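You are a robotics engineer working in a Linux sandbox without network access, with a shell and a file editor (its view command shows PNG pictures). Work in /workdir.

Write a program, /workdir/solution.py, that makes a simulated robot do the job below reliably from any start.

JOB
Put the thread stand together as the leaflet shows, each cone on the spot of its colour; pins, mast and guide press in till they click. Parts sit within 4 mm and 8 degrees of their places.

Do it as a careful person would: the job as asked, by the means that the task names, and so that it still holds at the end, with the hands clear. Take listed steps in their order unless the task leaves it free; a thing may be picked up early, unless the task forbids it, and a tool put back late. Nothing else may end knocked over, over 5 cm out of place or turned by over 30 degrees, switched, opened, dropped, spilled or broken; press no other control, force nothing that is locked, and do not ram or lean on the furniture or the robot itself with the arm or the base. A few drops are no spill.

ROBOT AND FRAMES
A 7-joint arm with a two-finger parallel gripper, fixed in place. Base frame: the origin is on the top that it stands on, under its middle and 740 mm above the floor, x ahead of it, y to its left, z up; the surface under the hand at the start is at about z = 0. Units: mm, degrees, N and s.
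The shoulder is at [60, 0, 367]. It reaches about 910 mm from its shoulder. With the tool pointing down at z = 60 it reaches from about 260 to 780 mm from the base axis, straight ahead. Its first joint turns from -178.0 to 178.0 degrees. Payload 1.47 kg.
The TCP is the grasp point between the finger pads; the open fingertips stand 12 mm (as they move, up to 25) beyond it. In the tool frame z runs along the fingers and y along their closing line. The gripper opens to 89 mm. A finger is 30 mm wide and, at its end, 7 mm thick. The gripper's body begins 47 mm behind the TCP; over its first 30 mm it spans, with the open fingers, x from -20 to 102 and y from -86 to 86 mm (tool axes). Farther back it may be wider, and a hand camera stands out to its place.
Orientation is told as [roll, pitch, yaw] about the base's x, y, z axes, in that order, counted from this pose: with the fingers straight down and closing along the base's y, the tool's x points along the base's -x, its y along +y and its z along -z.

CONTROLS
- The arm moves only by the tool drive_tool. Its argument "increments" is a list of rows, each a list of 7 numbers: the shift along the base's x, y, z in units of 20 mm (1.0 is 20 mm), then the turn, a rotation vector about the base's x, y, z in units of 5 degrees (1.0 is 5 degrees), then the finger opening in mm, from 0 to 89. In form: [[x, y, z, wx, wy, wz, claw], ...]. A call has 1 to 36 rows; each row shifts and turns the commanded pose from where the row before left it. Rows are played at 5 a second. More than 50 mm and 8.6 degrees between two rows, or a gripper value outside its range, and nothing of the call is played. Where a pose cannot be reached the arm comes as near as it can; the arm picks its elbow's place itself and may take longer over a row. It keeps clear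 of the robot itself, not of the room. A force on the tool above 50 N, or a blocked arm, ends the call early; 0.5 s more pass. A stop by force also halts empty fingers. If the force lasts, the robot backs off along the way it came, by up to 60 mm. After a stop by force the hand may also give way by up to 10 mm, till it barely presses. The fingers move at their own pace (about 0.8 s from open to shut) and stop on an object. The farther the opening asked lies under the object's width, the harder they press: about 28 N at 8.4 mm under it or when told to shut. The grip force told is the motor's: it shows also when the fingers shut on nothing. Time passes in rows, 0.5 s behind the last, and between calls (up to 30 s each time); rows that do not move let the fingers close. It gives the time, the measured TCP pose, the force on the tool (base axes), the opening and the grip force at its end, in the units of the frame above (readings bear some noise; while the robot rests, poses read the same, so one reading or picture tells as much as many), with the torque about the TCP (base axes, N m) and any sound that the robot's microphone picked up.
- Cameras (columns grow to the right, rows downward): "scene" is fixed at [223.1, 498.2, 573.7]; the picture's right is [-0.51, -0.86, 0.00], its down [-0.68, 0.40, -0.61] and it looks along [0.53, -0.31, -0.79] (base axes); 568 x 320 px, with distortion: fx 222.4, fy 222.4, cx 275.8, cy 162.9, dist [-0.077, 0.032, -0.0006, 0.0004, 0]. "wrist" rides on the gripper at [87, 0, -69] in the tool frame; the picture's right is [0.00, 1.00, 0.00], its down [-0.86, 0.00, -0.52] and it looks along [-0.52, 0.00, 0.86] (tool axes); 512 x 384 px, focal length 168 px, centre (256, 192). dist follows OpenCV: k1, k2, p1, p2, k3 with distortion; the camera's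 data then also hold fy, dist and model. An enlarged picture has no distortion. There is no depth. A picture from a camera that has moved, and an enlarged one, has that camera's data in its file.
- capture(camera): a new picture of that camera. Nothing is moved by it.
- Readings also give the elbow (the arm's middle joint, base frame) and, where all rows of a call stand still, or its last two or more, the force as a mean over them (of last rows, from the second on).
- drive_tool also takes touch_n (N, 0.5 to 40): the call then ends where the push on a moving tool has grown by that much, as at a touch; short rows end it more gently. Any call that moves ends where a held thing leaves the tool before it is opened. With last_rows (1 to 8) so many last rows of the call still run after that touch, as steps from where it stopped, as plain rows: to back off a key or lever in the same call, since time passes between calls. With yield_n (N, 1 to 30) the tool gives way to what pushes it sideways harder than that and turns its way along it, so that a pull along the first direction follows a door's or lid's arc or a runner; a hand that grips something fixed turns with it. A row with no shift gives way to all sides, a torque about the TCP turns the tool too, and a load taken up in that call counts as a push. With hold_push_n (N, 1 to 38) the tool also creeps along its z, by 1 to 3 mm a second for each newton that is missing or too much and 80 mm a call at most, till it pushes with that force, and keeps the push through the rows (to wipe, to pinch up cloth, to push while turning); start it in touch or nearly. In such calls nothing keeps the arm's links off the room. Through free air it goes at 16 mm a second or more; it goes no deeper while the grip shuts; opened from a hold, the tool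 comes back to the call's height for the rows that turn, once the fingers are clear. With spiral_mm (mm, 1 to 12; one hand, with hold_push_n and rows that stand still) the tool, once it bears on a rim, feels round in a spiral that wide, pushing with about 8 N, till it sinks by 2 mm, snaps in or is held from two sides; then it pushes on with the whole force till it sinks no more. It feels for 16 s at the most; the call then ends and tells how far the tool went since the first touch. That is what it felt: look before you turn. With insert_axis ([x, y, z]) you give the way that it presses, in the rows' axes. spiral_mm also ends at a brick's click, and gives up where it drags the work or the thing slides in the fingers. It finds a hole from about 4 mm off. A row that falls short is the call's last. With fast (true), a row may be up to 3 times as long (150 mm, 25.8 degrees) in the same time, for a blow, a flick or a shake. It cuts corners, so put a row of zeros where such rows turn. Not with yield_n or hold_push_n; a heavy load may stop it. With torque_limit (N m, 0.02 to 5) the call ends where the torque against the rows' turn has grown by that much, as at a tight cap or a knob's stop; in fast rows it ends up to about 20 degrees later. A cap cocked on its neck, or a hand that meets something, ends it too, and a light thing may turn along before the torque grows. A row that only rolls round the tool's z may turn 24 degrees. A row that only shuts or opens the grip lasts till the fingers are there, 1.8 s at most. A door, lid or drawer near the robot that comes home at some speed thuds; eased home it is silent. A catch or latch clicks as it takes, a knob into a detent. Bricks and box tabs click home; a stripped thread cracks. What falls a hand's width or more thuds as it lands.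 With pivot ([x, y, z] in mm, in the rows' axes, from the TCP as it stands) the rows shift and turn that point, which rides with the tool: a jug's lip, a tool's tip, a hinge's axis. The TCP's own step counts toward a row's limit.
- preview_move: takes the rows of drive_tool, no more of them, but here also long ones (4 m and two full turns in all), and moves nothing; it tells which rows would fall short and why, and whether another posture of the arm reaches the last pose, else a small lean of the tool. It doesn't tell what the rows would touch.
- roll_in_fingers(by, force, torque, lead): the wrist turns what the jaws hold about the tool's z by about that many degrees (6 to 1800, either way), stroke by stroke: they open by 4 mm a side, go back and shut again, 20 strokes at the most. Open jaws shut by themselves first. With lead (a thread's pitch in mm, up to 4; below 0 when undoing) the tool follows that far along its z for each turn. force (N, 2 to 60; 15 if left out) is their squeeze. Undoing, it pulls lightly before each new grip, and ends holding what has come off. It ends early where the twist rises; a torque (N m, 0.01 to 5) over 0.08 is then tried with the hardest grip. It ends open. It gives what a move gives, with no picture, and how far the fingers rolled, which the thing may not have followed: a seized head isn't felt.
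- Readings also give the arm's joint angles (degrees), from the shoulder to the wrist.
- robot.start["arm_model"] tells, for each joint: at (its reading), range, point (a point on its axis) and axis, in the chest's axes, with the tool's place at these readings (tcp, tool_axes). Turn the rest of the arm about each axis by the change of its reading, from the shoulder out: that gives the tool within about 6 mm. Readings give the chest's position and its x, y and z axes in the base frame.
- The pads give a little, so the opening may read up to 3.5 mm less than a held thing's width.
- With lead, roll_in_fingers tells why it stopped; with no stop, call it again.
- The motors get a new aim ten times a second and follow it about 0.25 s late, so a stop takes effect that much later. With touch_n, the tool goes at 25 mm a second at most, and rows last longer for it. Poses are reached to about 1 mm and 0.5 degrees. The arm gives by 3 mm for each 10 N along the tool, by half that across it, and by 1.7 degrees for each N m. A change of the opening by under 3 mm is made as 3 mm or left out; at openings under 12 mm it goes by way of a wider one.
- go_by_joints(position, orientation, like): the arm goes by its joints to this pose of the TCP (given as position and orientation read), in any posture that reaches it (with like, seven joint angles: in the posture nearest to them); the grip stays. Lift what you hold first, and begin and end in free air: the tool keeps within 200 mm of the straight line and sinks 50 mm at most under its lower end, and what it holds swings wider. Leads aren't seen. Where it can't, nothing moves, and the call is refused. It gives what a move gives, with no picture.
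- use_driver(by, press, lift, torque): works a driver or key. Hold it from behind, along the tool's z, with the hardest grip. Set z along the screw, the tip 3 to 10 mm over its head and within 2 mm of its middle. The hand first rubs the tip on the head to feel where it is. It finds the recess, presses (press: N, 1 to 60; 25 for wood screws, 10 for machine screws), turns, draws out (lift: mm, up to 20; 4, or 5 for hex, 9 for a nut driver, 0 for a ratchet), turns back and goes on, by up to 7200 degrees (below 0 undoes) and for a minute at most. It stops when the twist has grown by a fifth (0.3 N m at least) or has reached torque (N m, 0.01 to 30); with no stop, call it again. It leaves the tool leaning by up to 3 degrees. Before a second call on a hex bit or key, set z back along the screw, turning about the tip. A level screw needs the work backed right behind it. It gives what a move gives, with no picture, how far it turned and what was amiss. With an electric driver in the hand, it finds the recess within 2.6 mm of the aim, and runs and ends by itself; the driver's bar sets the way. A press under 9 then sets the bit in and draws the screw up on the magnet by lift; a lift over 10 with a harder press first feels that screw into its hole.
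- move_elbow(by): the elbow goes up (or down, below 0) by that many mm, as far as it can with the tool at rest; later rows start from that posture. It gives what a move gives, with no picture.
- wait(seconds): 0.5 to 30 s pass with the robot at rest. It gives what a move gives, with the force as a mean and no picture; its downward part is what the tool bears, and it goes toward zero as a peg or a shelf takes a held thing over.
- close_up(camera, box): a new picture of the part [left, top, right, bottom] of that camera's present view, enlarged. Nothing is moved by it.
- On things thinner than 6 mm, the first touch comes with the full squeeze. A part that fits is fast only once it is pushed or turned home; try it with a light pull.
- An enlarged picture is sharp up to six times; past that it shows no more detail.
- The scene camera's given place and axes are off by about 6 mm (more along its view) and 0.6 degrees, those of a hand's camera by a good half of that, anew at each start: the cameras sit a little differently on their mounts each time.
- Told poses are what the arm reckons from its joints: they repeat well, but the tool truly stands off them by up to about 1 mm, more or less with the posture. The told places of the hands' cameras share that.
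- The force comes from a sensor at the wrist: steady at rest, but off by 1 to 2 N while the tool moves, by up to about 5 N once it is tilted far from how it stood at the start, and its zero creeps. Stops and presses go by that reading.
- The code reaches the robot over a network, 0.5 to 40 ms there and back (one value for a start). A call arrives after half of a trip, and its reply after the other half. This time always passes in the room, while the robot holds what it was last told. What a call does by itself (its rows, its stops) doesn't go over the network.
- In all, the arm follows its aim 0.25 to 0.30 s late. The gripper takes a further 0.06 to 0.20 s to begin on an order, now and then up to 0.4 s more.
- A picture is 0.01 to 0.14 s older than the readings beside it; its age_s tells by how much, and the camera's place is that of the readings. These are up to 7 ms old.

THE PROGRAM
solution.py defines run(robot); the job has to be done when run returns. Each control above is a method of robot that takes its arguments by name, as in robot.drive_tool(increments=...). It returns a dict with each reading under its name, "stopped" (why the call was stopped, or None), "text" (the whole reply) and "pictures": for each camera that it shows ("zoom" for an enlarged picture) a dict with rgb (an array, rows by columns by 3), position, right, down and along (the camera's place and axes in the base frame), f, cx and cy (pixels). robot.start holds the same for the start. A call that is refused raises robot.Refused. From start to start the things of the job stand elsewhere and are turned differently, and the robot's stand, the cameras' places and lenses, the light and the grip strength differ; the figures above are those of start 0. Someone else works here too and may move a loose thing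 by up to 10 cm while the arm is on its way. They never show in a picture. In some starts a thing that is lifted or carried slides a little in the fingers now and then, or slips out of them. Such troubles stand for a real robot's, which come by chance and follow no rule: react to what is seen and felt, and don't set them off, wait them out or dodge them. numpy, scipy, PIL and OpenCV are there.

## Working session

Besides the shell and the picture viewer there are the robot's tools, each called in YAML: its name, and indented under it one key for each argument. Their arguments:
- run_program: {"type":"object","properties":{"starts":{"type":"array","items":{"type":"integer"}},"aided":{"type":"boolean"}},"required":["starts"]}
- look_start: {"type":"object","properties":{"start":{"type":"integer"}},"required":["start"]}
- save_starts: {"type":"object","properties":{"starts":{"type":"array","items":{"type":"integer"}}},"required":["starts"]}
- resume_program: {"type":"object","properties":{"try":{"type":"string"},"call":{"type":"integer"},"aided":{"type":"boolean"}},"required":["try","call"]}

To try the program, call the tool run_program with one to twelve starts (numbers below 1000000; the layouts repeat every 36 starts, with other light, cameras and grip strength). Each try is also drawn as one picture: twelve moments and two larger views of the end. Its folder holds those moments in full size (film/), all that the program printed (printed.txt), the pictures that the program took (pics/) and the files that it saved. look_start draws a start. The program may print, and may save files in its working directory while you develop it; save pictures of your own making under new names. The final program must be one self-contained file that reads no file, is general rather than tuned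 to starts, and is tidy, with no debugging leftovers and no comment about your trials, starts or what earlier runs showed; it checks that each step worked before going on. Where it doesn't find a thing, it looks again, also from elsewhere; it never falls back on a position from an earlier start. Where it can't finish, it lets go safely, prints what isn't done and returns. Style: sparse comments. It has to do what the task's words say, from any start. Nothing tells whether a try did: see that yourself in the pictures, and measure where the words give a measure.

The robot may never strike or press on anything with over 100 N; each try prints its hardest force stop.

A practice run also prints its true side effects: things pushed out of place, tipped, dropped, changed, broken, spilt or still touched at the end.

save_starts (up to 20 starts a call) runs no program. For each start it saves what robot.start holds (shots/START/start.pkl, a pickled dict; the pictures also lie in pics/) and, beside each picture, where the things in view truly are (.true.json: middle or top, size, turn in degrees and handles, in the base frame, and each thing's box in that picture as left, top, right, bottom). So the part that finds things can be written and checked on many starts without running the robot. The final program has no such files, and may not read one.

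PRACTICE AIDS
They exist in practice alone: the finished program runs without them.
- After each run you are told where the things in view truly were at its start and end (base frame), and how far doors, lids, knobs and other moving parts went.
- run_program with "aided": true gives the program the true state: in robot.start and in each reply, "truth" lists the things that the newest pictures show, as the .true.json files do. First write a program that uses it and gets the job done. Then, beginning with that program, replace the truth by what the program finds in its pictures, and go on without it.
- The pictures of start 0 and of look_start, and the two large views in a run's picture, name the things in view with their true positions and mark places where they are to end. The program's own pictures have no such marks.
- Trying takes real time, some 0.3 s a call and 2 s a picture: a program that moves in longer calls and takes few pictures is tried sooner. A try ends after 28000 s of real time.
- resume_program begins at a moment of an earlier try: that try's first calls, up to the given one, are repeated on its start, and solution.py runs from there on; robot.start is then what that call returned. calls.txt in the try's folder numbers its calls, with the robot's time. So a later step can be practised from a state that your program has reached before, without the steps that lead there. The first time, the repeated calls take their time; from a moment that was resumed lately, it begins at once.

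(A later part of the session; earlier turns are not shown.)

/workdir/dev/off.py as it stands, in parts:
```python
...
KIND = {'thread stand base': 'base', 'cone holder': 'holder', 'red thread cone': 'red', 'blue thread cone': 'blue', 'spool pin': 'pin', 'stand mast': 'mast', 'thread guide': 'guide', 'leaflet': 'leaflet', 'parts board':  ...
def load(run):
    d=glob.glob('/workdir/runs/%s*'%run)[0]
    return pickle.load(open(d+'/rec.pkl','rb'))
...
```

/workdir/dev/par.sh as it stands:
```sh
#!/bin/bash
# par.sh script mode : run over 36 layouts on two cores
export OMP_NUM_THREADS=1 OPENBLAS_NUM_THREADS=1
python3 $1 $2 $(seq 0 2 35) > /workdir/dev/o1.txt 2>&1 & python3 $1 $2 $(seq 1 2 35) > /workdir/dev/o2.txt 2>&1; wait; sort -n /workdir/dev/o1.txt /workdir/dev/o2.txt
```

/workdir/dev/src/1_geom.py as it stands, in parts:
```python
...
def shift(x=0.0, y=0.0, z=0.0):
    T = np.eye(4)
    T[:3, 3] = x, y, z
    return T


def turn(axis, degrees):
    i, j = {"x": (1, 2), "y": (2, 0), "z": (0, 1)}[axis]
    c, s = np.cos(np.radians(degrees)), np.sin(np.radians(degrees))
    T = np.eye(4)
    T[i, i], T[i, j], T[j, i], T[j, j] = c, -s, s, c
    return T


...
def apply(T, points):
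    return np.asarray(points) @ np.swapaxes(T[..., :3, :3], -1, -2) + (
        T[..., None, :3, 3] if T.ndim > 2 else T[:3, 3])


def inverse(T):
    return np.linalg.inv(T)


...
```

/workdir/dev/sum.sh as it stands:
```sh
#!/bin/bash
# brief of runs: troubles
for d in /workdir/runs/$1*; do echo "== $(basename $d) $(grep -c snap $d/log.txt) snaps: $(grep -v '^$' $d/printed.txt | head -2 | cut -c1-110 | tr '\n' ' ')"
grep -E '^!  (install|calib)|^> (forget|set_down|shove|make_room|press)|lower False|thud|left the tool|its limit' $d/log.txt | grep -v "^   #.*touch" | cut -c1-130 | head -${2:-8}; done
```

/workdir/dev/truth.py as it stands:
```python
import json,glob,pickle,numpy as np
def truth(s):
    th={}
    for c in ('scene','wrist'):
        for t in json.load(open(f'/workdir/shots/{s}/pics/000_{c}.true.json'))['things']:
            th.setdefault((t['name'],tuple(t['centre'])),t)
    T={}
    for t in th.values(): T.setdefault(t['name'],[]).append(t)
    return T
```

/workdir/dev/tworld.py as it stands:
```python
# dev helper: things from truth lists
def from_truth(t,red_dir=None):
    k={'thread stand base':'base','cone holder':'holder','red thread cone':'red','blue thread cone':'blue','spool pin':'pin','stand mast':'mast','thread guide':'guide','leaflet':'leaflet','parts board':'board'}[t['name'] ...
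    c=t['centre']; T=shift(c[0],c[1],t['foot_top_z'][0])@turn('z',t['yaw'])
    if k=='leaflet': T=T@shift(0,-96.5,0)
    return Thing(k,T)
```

```bash
cd /workdir
dev/sum.sh 014 12; for s in 33 8 6; do echo "-- $s"; grep -v '^   #' runs/014_start$s/log.txt | awk '/forget/{c++} c>=1' | grep -v '^ aud\|push' | awk '{print} /inspect/{exit}' | sed 's/moved.*err/err/; s/ dyaw $//' | cut -c1-130 | head -42; done
```

```text
== 014_start33 4 snaps: The thread stand is together. 
   #476 drive 4 [735.8, -150.5, 225.3] F [-0.2, 0.7, -0.5] w 1.2 2.4 heard: thud stopped in row 4: the held thing left the tool; t
!  install Lost red
> forget red call 476
== 014_start6 4 snaps: The thread stand is together. 
> press pin call 156
!  install Lost pin
> forget pin call 186
> press guide call 748
== 014_start8 4 snaps: The thread stand is together. 
   #261 drive 4 [330.3, 199.7, 328.5] F [0.2, -0.2, -0.2] w 0.0 22.7 stopped in row 4: the held thing left the tool; the commanded
!  install Lost mast
> forget mast call 261
> press guide call 689
== 014_start9 4 snaps: The thread stand is together. 
-- 33
> forget red call 476
> survey 340 380 90 call 476
> identify red call 500
 fit v101 n4 red seen 0.06 at [536.0, 9.4, 75.0] tilt 3 err [-199.0, 157.4, 25.0] tilt 0
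 fit v99 n3 red seen 0.45 at [758.9, -152.8, 25.1] tilt 96 err [23.9, -4.8, -24.9] tilt 0
 fit v99 n3 red seen 0.96 at [735.5, -148.5, 50.0] tilt 0 err [0.5, -0.5, 0.0] tilt 0
 fit v99 n3 red seen 0.36 at [739.2, -149.2, 45.7] tilt 94 err [4.2, -1.2, -4.3] tilt 0
 fit v99 n3 red seen 0.29 at [715.5, -144.9, 71.2] tilt 0 err [-19.5, 3.1, 21.2] tilt 0
 fit v99 n3 red seen 0.03 at [793.8, -168.9, 23.7] tilt 96 err [58.8, -20.9, -26.3] tilt 0
 fit v99 n2 red seen 0.09 at [776.8, -157.4, 45.0] tilt 95 err [41.8, -9.4, -5.0] tilt 0
 fit v99 n3 red seen 0.96 at [735.5, -148.6, 50.0] tilt 0 err [0.5, -0.6, 0.0] tilt 0
 fit v99 n3 red seen 0.26 at [727.8, -145.8, 71.2] tilt 0 err [-7.2, 2.2, 21.2] tilt 0
 fit v99 n3 red seen 0.06 at [683.5, -145.8, 24.6] tilt 96 err [-51.5, 2.2, -25.4] tilt 0
 fit v99 n3 red seen 0.04 at [675.7, -117.9, 46.2] tilt 97 err [-59.3, 30.1, -3.8] tilt 0
> install red call 500
> take red call 500
> plan red call 501
< plan 68 270 0 14.0 True
 fit v105 n1 red seen 0.99 at [735.3, -148.5, 50.0] tilt 0 err [0.3, -0.5, 0.0] tilt 0
 fit v106 n1 red seen 0.99 at [735.4, -148.2, 50.0] tilt 0 err [0.4, -0.2, 0.0] tilt 0
> put call 520
 fit v108 n1 base seen 0.99 at [516.2, -48.5, 21.2] tilt 0 err [0.2, -0.5, 10.2] tilt 0 dyaw -0.1
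 fit v109 n1 red seen 0.97 at [537.6, 12.0, 192.9] tilt 0 err [-0.4, -1.0, -0.1] tilt 0
 fit v110 n1 base seen 0.99 at [516.3, -48.6, 21.2] tilt 0 err [0.3, -0.6, 10.2] tilt 0 dyaw -0.1
 fit v111 n1 red seen 0.97 at [538.9, 11.0, 161.4] tilt 0 err [-0.1, -1.0, -0.6] tilt 0
> lower red 25.8 call 531
< lower True
> release call 551
> inspect red call 553
-- 8
> forget mast call 261
> survey 340 380 90 call 261
> identify mast call 284
 fit v63 n4 mast seen 0.60 at [313.0, 181.2, 110.6] tilt 14 err [-0.0, 0.2, 0.6] tilt 14 dyaw 1.4
 fit v67 n2 mast seen 0.42 at [301.0, -78.0, 111.8] tilt 8 err [-12.0, -259.0, 1.8] tilt 14 dyaw -76.6
 fit v63 n3 mast seen 0.12 at [294.7, -35.9, 29.3] tilt 93 err [-18.3, -216.9, -80.7] tilt 14 dyaw 89.6
 fit v63 n3 mast seen 0.09 at [234.8, -142.6, 28.8] tilt 90 err [-78.2, -323.6, -81.2] tilt 14 dyaw 73.8
 fit v63 n5 mast seen 0.16 at [302.2, 164.5, 29.1] tilt 90 err [-10.8, -16.5, -80.9] tilt 14 dyaw 20.2
 fit v63 n4 mast seen 0.08 at [289.2, 260.2, 28.7] tilt 90 err [-23.8, 79.2, -81.3] tilt 14 dyaw -70.9
 fit v63 n5 mast seen 0.17 at [303.2, 164.4, 17.0] tilt 94 err [-9.8, -16.6, -93.0] tilt 14 dyaw 88.1
 fit v63 n4 mast seen 0.09 at [328.9, 271.6, 19.6] tilt 96 err [15.9, 90.6, -90.4] tilt 14 dyaw 36.4
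 fit v63 n4 mast seen 0.08 at [369.6, 237.2, 18.0] tilt 94 err [56.6, 56.2, -92.0] tilt 14 dyaw 43.7
 fit v63 n4 mast seen 0.08 at [261.8, 233.5, 16.8] tilt 96 err [-51.2, 52.5, -93.2] tilt 14 dyaw 47.3
 fit v63 n4 mast seen 0.11 at [400.8, 223.1, 7.5] tilt 90 err [87.8, 42.1, -102.5] tilt 14 dyaw -50.0
 fit v63 n4 mast seen 0.18 at [353.8, 259.6, 5.8] tilt 87 err [40.8, 78.6, -104.2] tilt 14 dyaw 22.5
> examine mast call 284
 fit v75 n3 mast seen 0.56 at [313.4, 181.3, 109.6] tilt 14 err [0.4, 0.3, -0.4] tilt 14 dyaw 1.1
 fit v75 n3 mast seen 0.13 at [290.3, 178.6, 17.1] tilt 95 err [-22.7, -2.4, -92.9] tilt 14 dyaw 82.4
 fit v75 n3 mast seen 0.17 at [293.4, 175.4, 28.7] tilt 88 err [-19.6, -5.6, -81.3] tilt 14 dyaw -82.1
 fit v75 n3 mast seen 0.08 at [366.3, 157.2, 17.5] tilt 97 err [53.3, -23.8, -92.5] tilt 14 dyaw -32.8
 fit v75 n3 mast seen 0.06 at [359.7, 156.2, 29.1] tilt 90 err [46.7, -24.8, -80.9] tilt 14 dyaw 22.1
 fit v75 n2 mast seen 0.02 at [291.9, 266.7, 29.6] tilt 90 err [-21.1, 85.7, -80.4] tilt 14 dyaw 83.2
 fit v75 n3 mast seen 0.15 at [286.1, 184.6, 18.0] tilt 78 err [-26.9, 3.6, -92.0] tilt 14 dyaw -85.8
 fit v75 n3 mast seen 0.11 at [295.3, 185.5, 7.8] tilt 89 err [-17.7, 4.5, -102.2] tilt 14 dyaw -87.6
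 fit v76 n1 mast seen 0.07 at [363.7, 324.4, 18.4] tilt 98 err [50.7, 143.4, -91.6] tilt 14 dyaw -59.2
 fit v75 n2 mast seen 0.11 at [311.1, 25.9, 31.2] tilt 92 err [-1.9, -155.1, -78.8] tilt 14 dyaw 85.6
 fit v76 n2 mast seen 0.03 at [366.1, 269.2, 18.1] tilt 97 err [53.1, 88.2, -91.9] tilt 14 dyaw -13.6
> install mast call 300
> take mast call 300
> plan mast call 301
< plan 174 90 -10 6.0 True
 fit v78 n1 mast seen 0.85 at [312.4, 180.8, 109.6] tilt 14 err [-0.6, -0.2, -0.4] tilt 14 dyaw 0.5
> put call 323
 fit v81 n1 base seen 1.00 at [288.7, -81.8, 21.3] tilt 0 err [-0.3, 0.2, 10.3] tilt 0 dyaw -0.1
 fit v82 n1 mast seen 0.85 at [288.9, -81.8, 160.7] tilt 0 err [-0.1, 0.2, 0.7] tilt 0 dyaw 0.1
 fit v83 n1 base seen 1.00 at [288.9, -82.1, 21.3] tilt 0 err [-0.1, -0.1, 10.3] tilt 0 dyaw -0.1
 fit v84 n1 mast seen 0.88 at [289.1, -82.4, 130.5] tilt 0 err [0.1, 0.6, 0.5] tilt 0 dyaw -0.4
> lower mast 8.7 call 335
< lower True
> release call 359
> inspect mast call 361
-- 6
> forget pin call 186
> survey 340 380 90 call 186
> identify pin call 217
 fit v64 n6 pin seen 0.62 at [323.8, 64.5, 54.7] tilt 3 err [0.8, -0.5, -1.3] tilt 4
 fit v52 n2 pin seen 0.00 at [434.7, -443.4, 14.5] tilt 78 err [111.7, -508.4, -41.5] tilt 4
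 fit v52 n2 pin seen 0.00 at [435.2, -439.6, 15.9] tilt 104 err [112.2, -504.6, -40.1] tilt 4
 fit v52 n2 pin seen 0.00 at [437.7, -446.4, 6.6] tilt 92 err [114.7, -511.4, -49.4] tilt 4
 fit v52 n2 pin seen 0.00 at [434.7, -428.4, 27.8] tilt 92 err [111.7, -493.4, -28.2] tilt 4
 fit v64 n6 pin seen 0.16 at [319.4, 70.4, 27.0] tilt 94 err [-3.6, 5.4, -29.0] tilt 4
 fit v52 n2 pin seen 0.00 at [440.6, -478.7, 15.9] tilt 104 err [117.6, -543.7, -40.1] tilt 4
 fit v52 n2 pin seen 0.00 at [443.5, -481.9, 14.5] tilt 78 err [120.5, -546.9, -41.5] tilt 4
 fit v64 n6 pin seen 0.14 at [293.6, 38.3, 26.6] tilt 91 err [-29.4, -26.7, -29.4] tilt 4
 fit v60 n4 pin seen 0.14 at [450.2, -32.4, 27.7] tilt 92 err [127.2, -97.4, -28.3] tilt 4
 fit v54 n1 pin seen 0.00 at [447.4, -491.3, 6.6] tilt 92 err [124.4, -556.3, -49.4] tilt 4
> examine pin call 217
 fit v68 n3 pin seen 0.43 at [323.9, 65.3, 55.6] tilt 4 err [0.9, 0.3, -0.4] tilt 4
 fit v68 n3 pin seen 0.06 at [356.0, 95.7, 26.7] tilt 91 err [33.0, 30.7, -29.3] tilt 4
 fit v68 n3 pin seen 0.08 at [293.8, 92.3, 28.6] tilt 93 err [-29.2, 27.3, -27.4] tilt 4
 fit v68 n3 pin seen 0.07 at [286.2, 54.2, 27.5] tilt 91 err [-36.8, -10.8, -28.5] tilt 4
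 fit v68 n2 pin seen 0.19 at [310.4, 22.7, 27.5] tilt 92 err [-12.6, -42.3, -28.5] tilt 4
 fit v68 n2 pin seen 0.16 at [252.5, 42.4, 14.9] tilt 108 err [-70.5, -22.6, -41.1] tilt 4
 fit v68 n2 pin seen 0.20 at [249.1, 41.7, 13.5] tilt 75 err [-73.9, -23.3, -42.5] tilt 4
> survey 340 380 90 call 232
> identify pin call 272
 fit v60 n6 pin seen 0.46 at [323.9, 64.4, 53.7] tilt 3 err [0.9, -0.6, -2.3] tilt 4
 fit v60 n6 pin seen 0.15 at [297.5, 91.9, 26.7] tilt 91 err [-25.5, 26.9, -29.3] tilt 4
 fit v60 n6 pin seen 0.14 at [286.4, 47.6, 26.9] tilt 91 err [-36.6, -17.4, -29.1] tilt 4
 fit v64 n6 pin seen 0.13 at [335.8, 104.6, 24.7] tilt 93 err [12.8, 39.6, -31.3] tilt 4
 fit v79 n3 pin seen 0.20 at [-149.4, -129.4, 15.6] tilt 103 err [-338.4, -379.4, -41.4] tilt 0
 fit v79 n3 pin seen 0.15 at [-150.2, -129.1, 13.9] tilt 78 err [-339.2, -379.1, -43.1] tilt 0
 fit v79 n4 pin seen 0.22 at [-131.4, -141.4, 27.7] tilt 92 err [-454.4, -206.4, -28.3] tilt 4
 fit v79 n3 pin seen 0.16 at [-143.4, -115.1, 5.5] tilt 94 err [-332.4, -365.1, -51.5] tilt 0
 fit v83 n4 pin seen 0.13 at [-195.0, -38.8, 16.2] tilt 105 err [-384.0, -288.8, -40.8] tilt 0
 fit v83 n4 pin seen 0.21 at [-192.1, -42.5, 15.5] tilt 79 err [-381.1, -292.5, -41.5] tilt 0
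 fit v54 n1 pin seen 0.40 at [930.4, -764.6, 14.9] tilt 79 err [607.4, -829.6, -41.1] tilt 4
> examine pin call 272
 fit v91 n3 pin seen 0.60 at [323.6, 64.9, 56.2] tilt 4 err [0.6, -0.1, 0.2] tilt 4
 fit v91 n3 pin seen 0.07 at [357.2, 94.9, 27.0] tilt 90 err [34.2, 29.9, -29.0] tilt 4
 fit v91 n3 pin seen 0.07 at [297.8, 95.0, 27.0] tilt 91 err [-25.2, 30.0, -29.0] tilt 4
 fit v91 n3 pin seen 0.06 at [288.4, 52.0, 27.7] tilt 91 err [-34.6, -13.0, -28.3] tilt 4
 fit v91 n2 pin seen 0.19 at [314.8, 17.1, 26.9] tilt 92 err [-8.2, -47.9, -29.1] tilt 4
 fit v91 n2 pin seen 0.15 at [251.0, 42.0, 15.8] tilt 105 err [-72.0, -23.0, -40.2] tilt 4
```

```bash
cd /workdir; awk '/lower pin/{c++} c>=1' runs/014_start6/log.txt | awk '{print} /forget/{exit}' | sed 's/drive //; s/   #/#/; s/moved.*err/err/' | cut -c1-100 | awk 'NR<75'; echo ...; grep -v '^   #' runs/014_start6/log.txt | awk '/examine/{c++} c>=2' | grep -v '^ aud\|push\|seen 0.[01]' | sed 's/moved.*err/err/' | cut -c1-110 | head -24; grep -n snap runs/014_start6/log.txt | cut -c1-90
```

```text
> lower pin 8.7 call 121
> push 10.129091419067908 9 call 121
#123 1 [325.7, 65.3, 94.9] F [0.3, 0.0, -0.3] w 10.1 28.2 
#124 1 [325.8, 65.3, 93.3] F [0.3, -0.2, -0.3] w 10.1 27.8 
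#125 1 [325.8, 65.4, 92.0] F [0.2, -0.5, -0.4] w 10.1 27.9 
#126 1 [325.9, 65.6, 91.1] F [0.1, -0.1, 0.4] w 10.1 27.7 
#127 1 [325.7, 65.7, 90.4] F [1.1, -0.8, 1.8] w 10.1 28.2 
#128 1 [325.9, 65.7, 90.2] F [0.5, -0.8, 2.8] w 10.1 27.6 
#129 1 [326.1, 65.3, 89.4] F [-1.3, 1.4, 4.6] w 10.1 28.0 
#130 1 [326.2, 65.2, 89.4] F [-1.2, 1.4, 4.7] w 10.1 28.0 
#131 1 [326.0, 65.5, 89.4] F [-0.5, 0.0, 4.0] w 10.1 27.9 
#132 1 [326.0, 65.6, 89.1] F [-0.7, -0.6, 6.5] w 10.1 28.0 
#133 1 [326.0, 65.5, 86.7] F [0.1, 1.6, 3.5] w 10.1 28.4 
#134 1 [326.0, 65.7, 86.6] F [-0.4, 0.1, 4.2] w 10.1 27.5 
#135 1 [326.2, 65.7, 86.2] F [-1.0, -0.4, 5.7] w 10.1 27.6 
#136 1 [326.2, 65.7, 86.2] F [-1.0, -0.3, 5.9] w 10.1 27.5 
#137 1 [326.0, 65.8, 86.1] F [0.1, -1.0, 6.2] w 10.1 28.1 
#138 1 [326.1, 65.6, 85.3] F [-1.6, -0.8, 9.2] w 10.1 27.6 
#139 1 [325.7, 65.4, 85.8] F [2.7, 1.2, -3.1] w 10.1 27.7 
< push 10.600000000000009
> push 10.62704171407174 22 call 139
#141 1 [325.9, 65.5, 85.9] F [1.2, 0.0, 0.1] w 10.1 28.2 
#142 1 [325.8, 65.4, 85.9] F [1.4, 1.2, 2.6] w 10.1 28.2 
#143 1 [325.5, 65.4, 85.9] F [3.1, 1.1, 1.6] w 10.1 28.1 
#144 1 [325.8, 65.4, 85.6] F [0.2, 1.3, 8.5] w 10.1 28.0 
#145 1 [325.7, 65.4, 85.6] F [1.0, 0.8, 8.3] w 10.1 27.9 
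#146 1 [325.4, 65.2, 85.6] F [2.7, 1.4, 7.8] w 10.1 28.0 
#147 1 [325.3, 65.5, 85.1] F [1.2, 1.7, 10.6] w 10.1 28.4 
#148 1 [325.4, 65.4, 84.9] F [0.5, 1.2, 14.6] w 10.1 27.9 
#149 1 [325.2, 65.4, 84.6] F [0.9, 0.7, 15.9] w 10.1 28.0 
#150 1 [325.5, 65.5, 84.3] F [0.2, 1.2, 17.2] w 10.1 27.8 
#151 1 [325.4, 65.6, 83.9] F [0.4, 0.6, 19.6] w 10.1 27.9 
#152 1 [324.6, 65.1, 84.0] F [3.4, 1.5, 3.1] w 10.1 27.8 
#153 1 [324.1, 65.1, 84.1] F [3.7, 0.5, 0.7] w 10.1 27.7 
#154 1 [324.3, 65.1, 84.7] F [2.9, -0.4, -1.4] w 10.1 27.7 
< push 1.8999999999999915
< lower True
> release call 154
#155 2 [323.1, 65.4, 84.5] F [0.6, -0.4, -0.4] w 23.5 0.0 
#156 16 [332.7, 71.3, 148.9] F [0.4, 0.2, -0.6] w 23.5 0.1 
> press pin call 156
#158 2 [325.8, 65.3, 168.0] F [0.3, -0.2, -0.5] w 23.5 0.2 
 aud v47 n1 base seen 1.00 at [367.8, 17.6, 21.2] tilt 0 err [-0.2, 0.6, 10.2] tilt 0 dyaw -0.2
 aud v47 n1 holder seen 1.00 at [456.0, 101.2, 22.5] tilt 0 err [1.0, 0.2, -0.5] tilt 0 dyaw 
 aud v47 n1 guide seen 0.73 at [322.0, -207.6, 11.0] tilt 0 err [-0.0, -0.6, 0.0] tilt 0 dyaw -0.0
 fit v48 n1 base seen 1.00 at [367.8, 17.6, 21.2] tilt 0 err [-0.2, 0.6, 10.2] tilt 0 dyaw -0.2
#163 2 [325.9, 65.2, 168.0] F [0.2, 0.1, -0.4] w 0.0 22.7 
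#164 8 [325.0, 66.5, 135.3] F [0.2, 0.0, 0.0] w 0.0 21.8 
#165 1 [326.3, 66.0, 136.7] F [0.2, -0.6, -0.3] w 0.0 22.8 
> push 12 48 call 165
#167 1 [325.9, 66.2, 135.4] F [0.2, -0.5, -0.1] w 0.0 22.9 
#168 1 [326.7, 66.1, 133.9] F [0.4, -0.3, -0.2] w 0.0 22.7 
#169 1 [326.4, 66.0, 132.6] F [0.2, 0.2, 0.0] w 0.0 22.8 
#170 1 [326.4, 66.4, 132.2] F [0.3, -0.4, 0.9] w 0.0 22.0 
#171 1 [326.9, 66.1, 132.2] F [0.2, 0.0, 4.5] w 0.0 22.6 
#172 1 [327.2, 65.7, 132.0] F [0.4, -0.3, 6.8] w 0.0 21.8 
#173 1 [327.4, 66.7, 131.9] F [0.1, -0.4, 11.4] w 0.0 21.7 
#174 1 [326.5, 66.2, 132.0] F [-0.5, -0.6, 14.3] w 0.0 21.5 
#175 1 [327.5, 66.5, 131.5] F [-0.5, -0.5, 16.3] w 0.0 21.8 
#176 1 [326.1, 66.1, 131.1] F [-0.2, -0.4, 18.3] w 0.0 22.0 
#177 1 [325.7, 66.3, 128.3] F [0.8, 0.4, 13.8] w 0.0 22.1 heard: snap
#178 1 [324.0, 65.8, 127.6] F [2.0, -0.7, 3.9] w 0.0 21.7 
#179 1 [324.2, 66.0, 127.7] F [0.1, 0.3, 2.8] w 0.0 22.5 
#180 1 [324.1, 66.0, 127.7] F [0.5, -0.2, 0.5] w 0.0 21.7 
< push 8.299999999999983
#181 11 [326.7, 66.2, 168.8] F [0.2, -0.1, -0.6] w 0.0 22.8 
#182 2 [326.7, 66.2, 168.8] F [0.3, 0.1, -0.8] w 23.9 0.1 
> inspect pin call 182
 fit v49 n1 base seen 1.00 at [367.7, 17.3, 21.2] tilt 0 err [-0.3, 0.3, 10.2] tilt 0 dyaw -0.2
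 fit v50 n1 pin seen 0.38 at [325.0, 65.5, 61.1] tilt 1 err [2.0, 0.5, 5.1] tilt 4 dyaw 
!  inspect Lost pin
!  install Lost pin
> forget pin call 186
...
> examine pin call 272
 fit v91 n3 pin seen 0.60 at [323.6, 64.9, 56.2] tilt 4 err [0.6, -0.1, 0.2] tilt 4 dyaw 
> install pin call 287
> install pin call 287
> take pin call 287
> plan pin call 288
< plan 66 130 -10 6.0 True
 fit v94 n1 pin seen 0.97 at [189.1, 250.6, 56.5] tilt 0 err [0.1, 0.6, -0.5] tilt 0 dyaw 
 fit v95 n1 pin seen 0.89 at [189.0, 249.9, 56.5] tilt 0 err [0.0, -0.1, -0.5] tilt 0 dyaw 
> put call 309
 fit v97 n1 base seen 1.00 at [367.5, 17.9, 21.2] tilt 0 err [-0.5, 0.9, 10.2] tilt 0 dyaw -0.2
 fit v98 n1 pin seen 0.65 at [409.7, -31.6, 109.6] tilt 0 err [-0.3, 0.4, 0.6] tilt 0 dyaw 
 fit v99 n1 base seen 1.00 at [367.7, 17.9, 21.2] tilt 0 err [-0.3, 0.9, 10.2] tilt 0 dyaw -0.2
 fit v100 n1 pin seen 0.94 at [409.9, -30.3, 75.9] tilt 0 err [-0.1, 0.7, -0.1] tilt 0 dyaw 
> lower pin 8.7 call 322
< lower True
> release call 358
> inspect pin call 360
 fit v101 n1 base seen 1.00 at [367.5, 17.9, 21.2] tilt 0 err [-0.5, 0.9, 10.2] tilt 0 dyaw -0.2
 fit v102 n1 pin seen 0.85 at [409.3, -30.3, 55.9] tilt 1 err [0.3, 0.7, -0.1] tilt 1 dyaw 
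> install mast call 364
> take mast call 364
> plan mast call 365
< plan 174 90 0 6.0 True
149:   #177 drive 1 [325.7, 66.3, 128.3] F [0.8, 0.4, 13.8] w 0.0 22.1 heard: snap
316:   #357 drive 1 [409.9, -30.8, 79.7] F [2.7, -1.0, 13.8] w 10.1 27.4 heard: snap
384:   #420 drive 1 [367.8, 17.6, 187.8] F [-3.4, 0.0, 17.6] w 12.0 27.9 heard: snap
749:   #781 drive 1 [368.8, 18.2, 241.5] F [-3.3, -0.5, 26.0] w 0.0 21.6 heard: snap
```

```bash
cd /workdir; export OMP_NUM_THREADS=1; cat > dev/hist.py <<'E'
exec(open('/workdir/dev/off.py').read())
# history of the truth of seated parts, relative to the base
for run in sys.argv[2:]:
  for d in sorted(glob.glob('/workdir/runs/%s*'%run)):
    rec=pickle.load(open(d+'/rec.pkl','rb')); H={}; B=None
    for r in rec:
        for t in r['truth']:
            if KIND.get(t['name'])=='base': B=t
        for t in r['truth']:
            k=KIND.get(t['name'])
            if k in sys.argv[1].split(',') and B:
                p=apply(inverse(shift(*B['centre'][:2])@turn('z',B['yaw'])),t['centre']); x=round(p[0]/64)*64
                if abs(x)<70 and abs(p[0]-x)<9 and abs(p[1])<9 and p[2]<{'pin':58,'mast':112,'holder':47,'guide':208}.get(k,79):
                    e='%.0f°%.1f'%(t['tilt'],np.hypot(p[0]-x,p[1])); L=H.setdefault((k[:3],x),[])
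                    if not L or L[-1][1]!=e: L.append((r['n'],e))
    print(d.split('/')[-1],' | '.join('%s%d '%k+' '.join('%d:%s'%a for a in v[-4:]) for k,v in H.items()))
E
python3 dev/hist.py pin,mast 014 013 011_start1 011_start7 010_start0 010_start1 010_start2; python3 dev/hist.py red,blue,guide 014 013
```

```text
014_start33 pin-64 175:1°0.9 396:0°0.2 | pin64 334:2°1.1 396:1°1.1 456:1°0.9 555:1°0.2 | mas0 334:0°0.0
014_start6 pin-64 184:4°3.0 318:3°3.0 362:2°2.0 487:0°0.7 | pin64 362:1°1.0 426:0°1.0 | mas0 426:0°0.0
014_start8 pin-64 162:1°1.1 430:1°0.4 493:0°0.4 | pin64 238:1°1.1 693:0°0.4 | mas0 363:0°0.0
014_start9 pin-64 155:2°1.3 224:1°1.3 | pin64 224:0°1.0 416:0°0.6 | mas0 287:0°0.0
013_start13 pin-64 232:1°2.1 296:1°1.3 359:0°0.9 487:0°1.3 | pin64 232:1°1.1 359:1°0.1 428:0°0.1 | mas0 296:0°0.0
013_start14 pin-64 317:1°0.5 370:0°0.5 775:1°0.5 975:0°0.5 | pin64 635:3°2.1 707:2°1.2 848:1°0.5 975:0°0.5 | mas0 707:0°0.0
011_start10 pin-64 154:2°1.6 224:1°1.6 245:1°0.7 384:0°0.5 | pin64 245:4°3.5 300:3°2.5 442:1°0.8 | mas0 300:0°0.0
011_start11 pin-64 152:0°0.4 376:1°1.1 | pin64 222:2°1.9 313:1°1.0 439:1°0.4 611:0°0.4 | mas0 285:0°1.0 313:0°0.0
011_start12 pin-64 147:1°1.6 340:1°0.9 407:0°0.9 | pin64 280:2°1.7 340:2°0.7 407:1°1.2 459:1°0.4 | mas0 280:0°0.0
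011_start13 pin-64 157:1°1.1 295:0°1.1 | pin64 220:1°1.0 417:0°0.3 | mas0 274:0°1.0 295:0°0.0
011_start7 pin-64 226:2°1.7 280:2°1.0 334:1°0.6 392:0°0.6 | pin64 280:2°1.3 334:1°0.6 392:1°0.5 503:0°0.5 | mas0 280:0°0.0
010_start0 pin-64 170:1°0.3 200:0°0.3 371:1°0.8 | pin64 242:0°0.8 410:0°0.3 434:1°0.8 | mas0 298:0°1.4 319:0°0.0
010_start1 pin-64 181:1°0.2 396:1°1.2 | pin64 258:0°0.2 457:1°1.1 | mas0 319:0°0.0
010_start2 pin-64 159:0°0.2 361:1°0.2 | pin64 240:0°0.2 446:2°1.0 587:1°1.0 | mas0 296:0°1.0 317:0°0.0
014_start33 red-64 555:0°0.2 | blu64 619:0°1.6 693:0°1.1 | gui0 693:0°0.0
014_start6 red-64 618:0°2.0 | blu64 679:0°2.0 | gui0 752:0°1.0 790:0°0.0
014_start8 red-64 548:0°1.1 | blu64 608:0°2.0 | gui0 693:0°1.0 732:0°0.0
014_start9 red-64 480:0°3.2 | blu64 539:0°1.9 | gui0 622:0°0.0
013_start13 red-64 487:0°1.3 | blu64 548:0°0.1 | gui0 620:0°0.0
013_start14 red-64 912:0°0.5 | blu64 975:0°0.5 | gui0 1053:0°0.0
```

```bash
cd /workdir; awk '/install red/{c++} c>=1' runs/014_start9/log.txt | awk '/> put/{c++} c>=1' | awk '{print} /install blue/{exit}' | sed 's/drive //; s/   #/#/; s/ w [0-9. ]*$//' | cut -c1-150 | grep -v '^ aud'
```

```text
> put call 442
 fit v93 n1 base seen 0.97 at [437.5, -149.8, 21.2] tilt 0 moved [0.1, 0.5, 0.0] [0.0, 0.0, -0.0] err [-0.5, 0.2, 10.2] tilt 0 dyaw -0.3
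 fit v94 n1 red seen 0.96 at [394.2, -197.6, 193.8] tilt 0 moved [0.0, 0.4, 0.4] [0.2, 0.0, 0.0] err [0.2, 0.4, 0.8] tilt 0 dyaw 
#447 9 [394.5, -199.4, 193.3] F [0.2, 0.4, -1.0]
 fit v95 n1 base seen 0.97 at [437.6, -150.0, 21.2] tilt 0 moved [0.1, -0.2, 0.0] [0.0, 0.0, 0.0] err [-0.4, 0.0, 10.2] tilt 0 dyaw -0.3
 fit v96 n1 red seen 0.95 at [394.4, -196.5, 162.0] tilt 0 moved [0.1, 0.4, 0.5] [0.1, -0.0, 0.0] err [0.4, -0.5, 1.0] tilt 0 dyaw 
#452 1 [394.4, -199.9, 189.8] F [0.0, 0.3, -1.2]
#453 1 [394.6, -200.4, 188.9] F [0.1, 0.6, -0.8]
> lower red 25.8 call 453
> push 10.808210468960567 9 call 453
#455 1 [395.0, -200.2, 187.7] F [0.0, 0.1, -1.0]
#456 1 [395.2, -200.2, 186.6] F [0.1, 0.2, -1.0]
#457 1 [394.9, -200.2, 185.2] F [0.0, 0.3, -1.1]
#458 1 [394.9, -201.2, 184.0] F [0.4, 0.5, -0.8]
#459 1 [395.1, -200.1, 182.5] F [0.2, 0.3, -0.9]
#460 1 [394.0, -200.3, 181.0] F [0.1, 0.2, -1.2]
#461 1 [395.0, -200.4, 179.8] F [0.2, 0.4, -1.2]
#462 1 [395.0, -200.3, 178.4] F [0.0, 0.3, -1.1]
< push 11.0
#463 23 [394.6, -200.6, 113.2] F [0.0, 0.1, -1.1]
> push 11.103370044012461 8 call 463
#465 1 [394.8, -200.7, 111.7] F [0.1, -0.2, -1.0]
#466 1 [395.0, -200.8, 110.0] F [-0.1, -0.1, -1.4]
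#467 1 [394.9, -200.8, 108.7] F [0.0, 0.0, -1.2]
#468 1 [395.0, -200.9, 108.1] F [-0.1, 0.3, 0.1]
#469 1 [395.1, -200.6, 107.9] F [-1.1, -0.1, 4.3]
#470 1 [394.9, -200.6, 107.8] F [-0.4, 0.3, 4.2]
#471 1 [394.9, -200.9, 107.8] F [-1.2, 1.3, 6.8]
#472 1 [394.6, -200.7, 107.7] F [0.2, 1.1, 5.8]
#473 1 [394.9, -200.3, 107.8] F [-1.2, -0.7, 6.1]
#474 1 [394.7, -200.2, 107.8] F [-0.6, -0.2, 7.4]
#475 1 [393.5, -199.2, 108.0] F [1.3, -0.7, 2.2]
#476 1 [393.0, -198.8, 108.1] F [0.6, 0.1, 1.1]
< push 5.0
< lower True
> release call 476
#477 2 [393.3, -199.2, 107.5] F [0.2, 0.3, -0.1]
#478 14 [394.7, -210.9, 170.8] F [-0.2, 0.1, -0.3]
> inspect red call 478
 fit v97 n1 base seen 0.97 at [437.7, -150.1, 21.2] tilt 0 moved [0.1, -0.2, 0.0] [0.0, 0.0, 0.0] err [-0.3, -0.1, 10.2] tilt 0 dyaw -0.2
 fit v98 n1 red seen 0.86 at [392.4, -196.7, 76.0] tilt 0 moved [-1.9, 0.5, 0.2] [-0.3, -0.4, -0.0] err [0.4, 0.3, -0.0] tilt 0 dyaw 
> install blue call 482
```

```bash
cd /workdir; wc dev/src/*.py dev/debug.py; cat dev/build.sh
```

```text
  303  1385 11149 dev/src/1_geom.py
  177   956  8235 dev/src/2_arm.py
  197  1502 11332 dev/src/3_plan.py
  256  1602 13045 dev/src/4_eye.py
  147   989  7790 dev/src/5_find.py
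  507  2600 24215 dev/src/6_job.py
   62   500  4126 dev/debug.py
 1649  9534 79892 total
#!/bin/bash
cd /workdir; cat dev/src/*.py > solution.py
[ -n "$1" ] && cat dev/debug.py >> solution.py
[ -n "$1" ] && [ "$1" != debug ] && cat dev/$1.py >> solution.py
python3 -c "import ast;ast.parse(open('solution.py').read())"; wc -l solution.py
```

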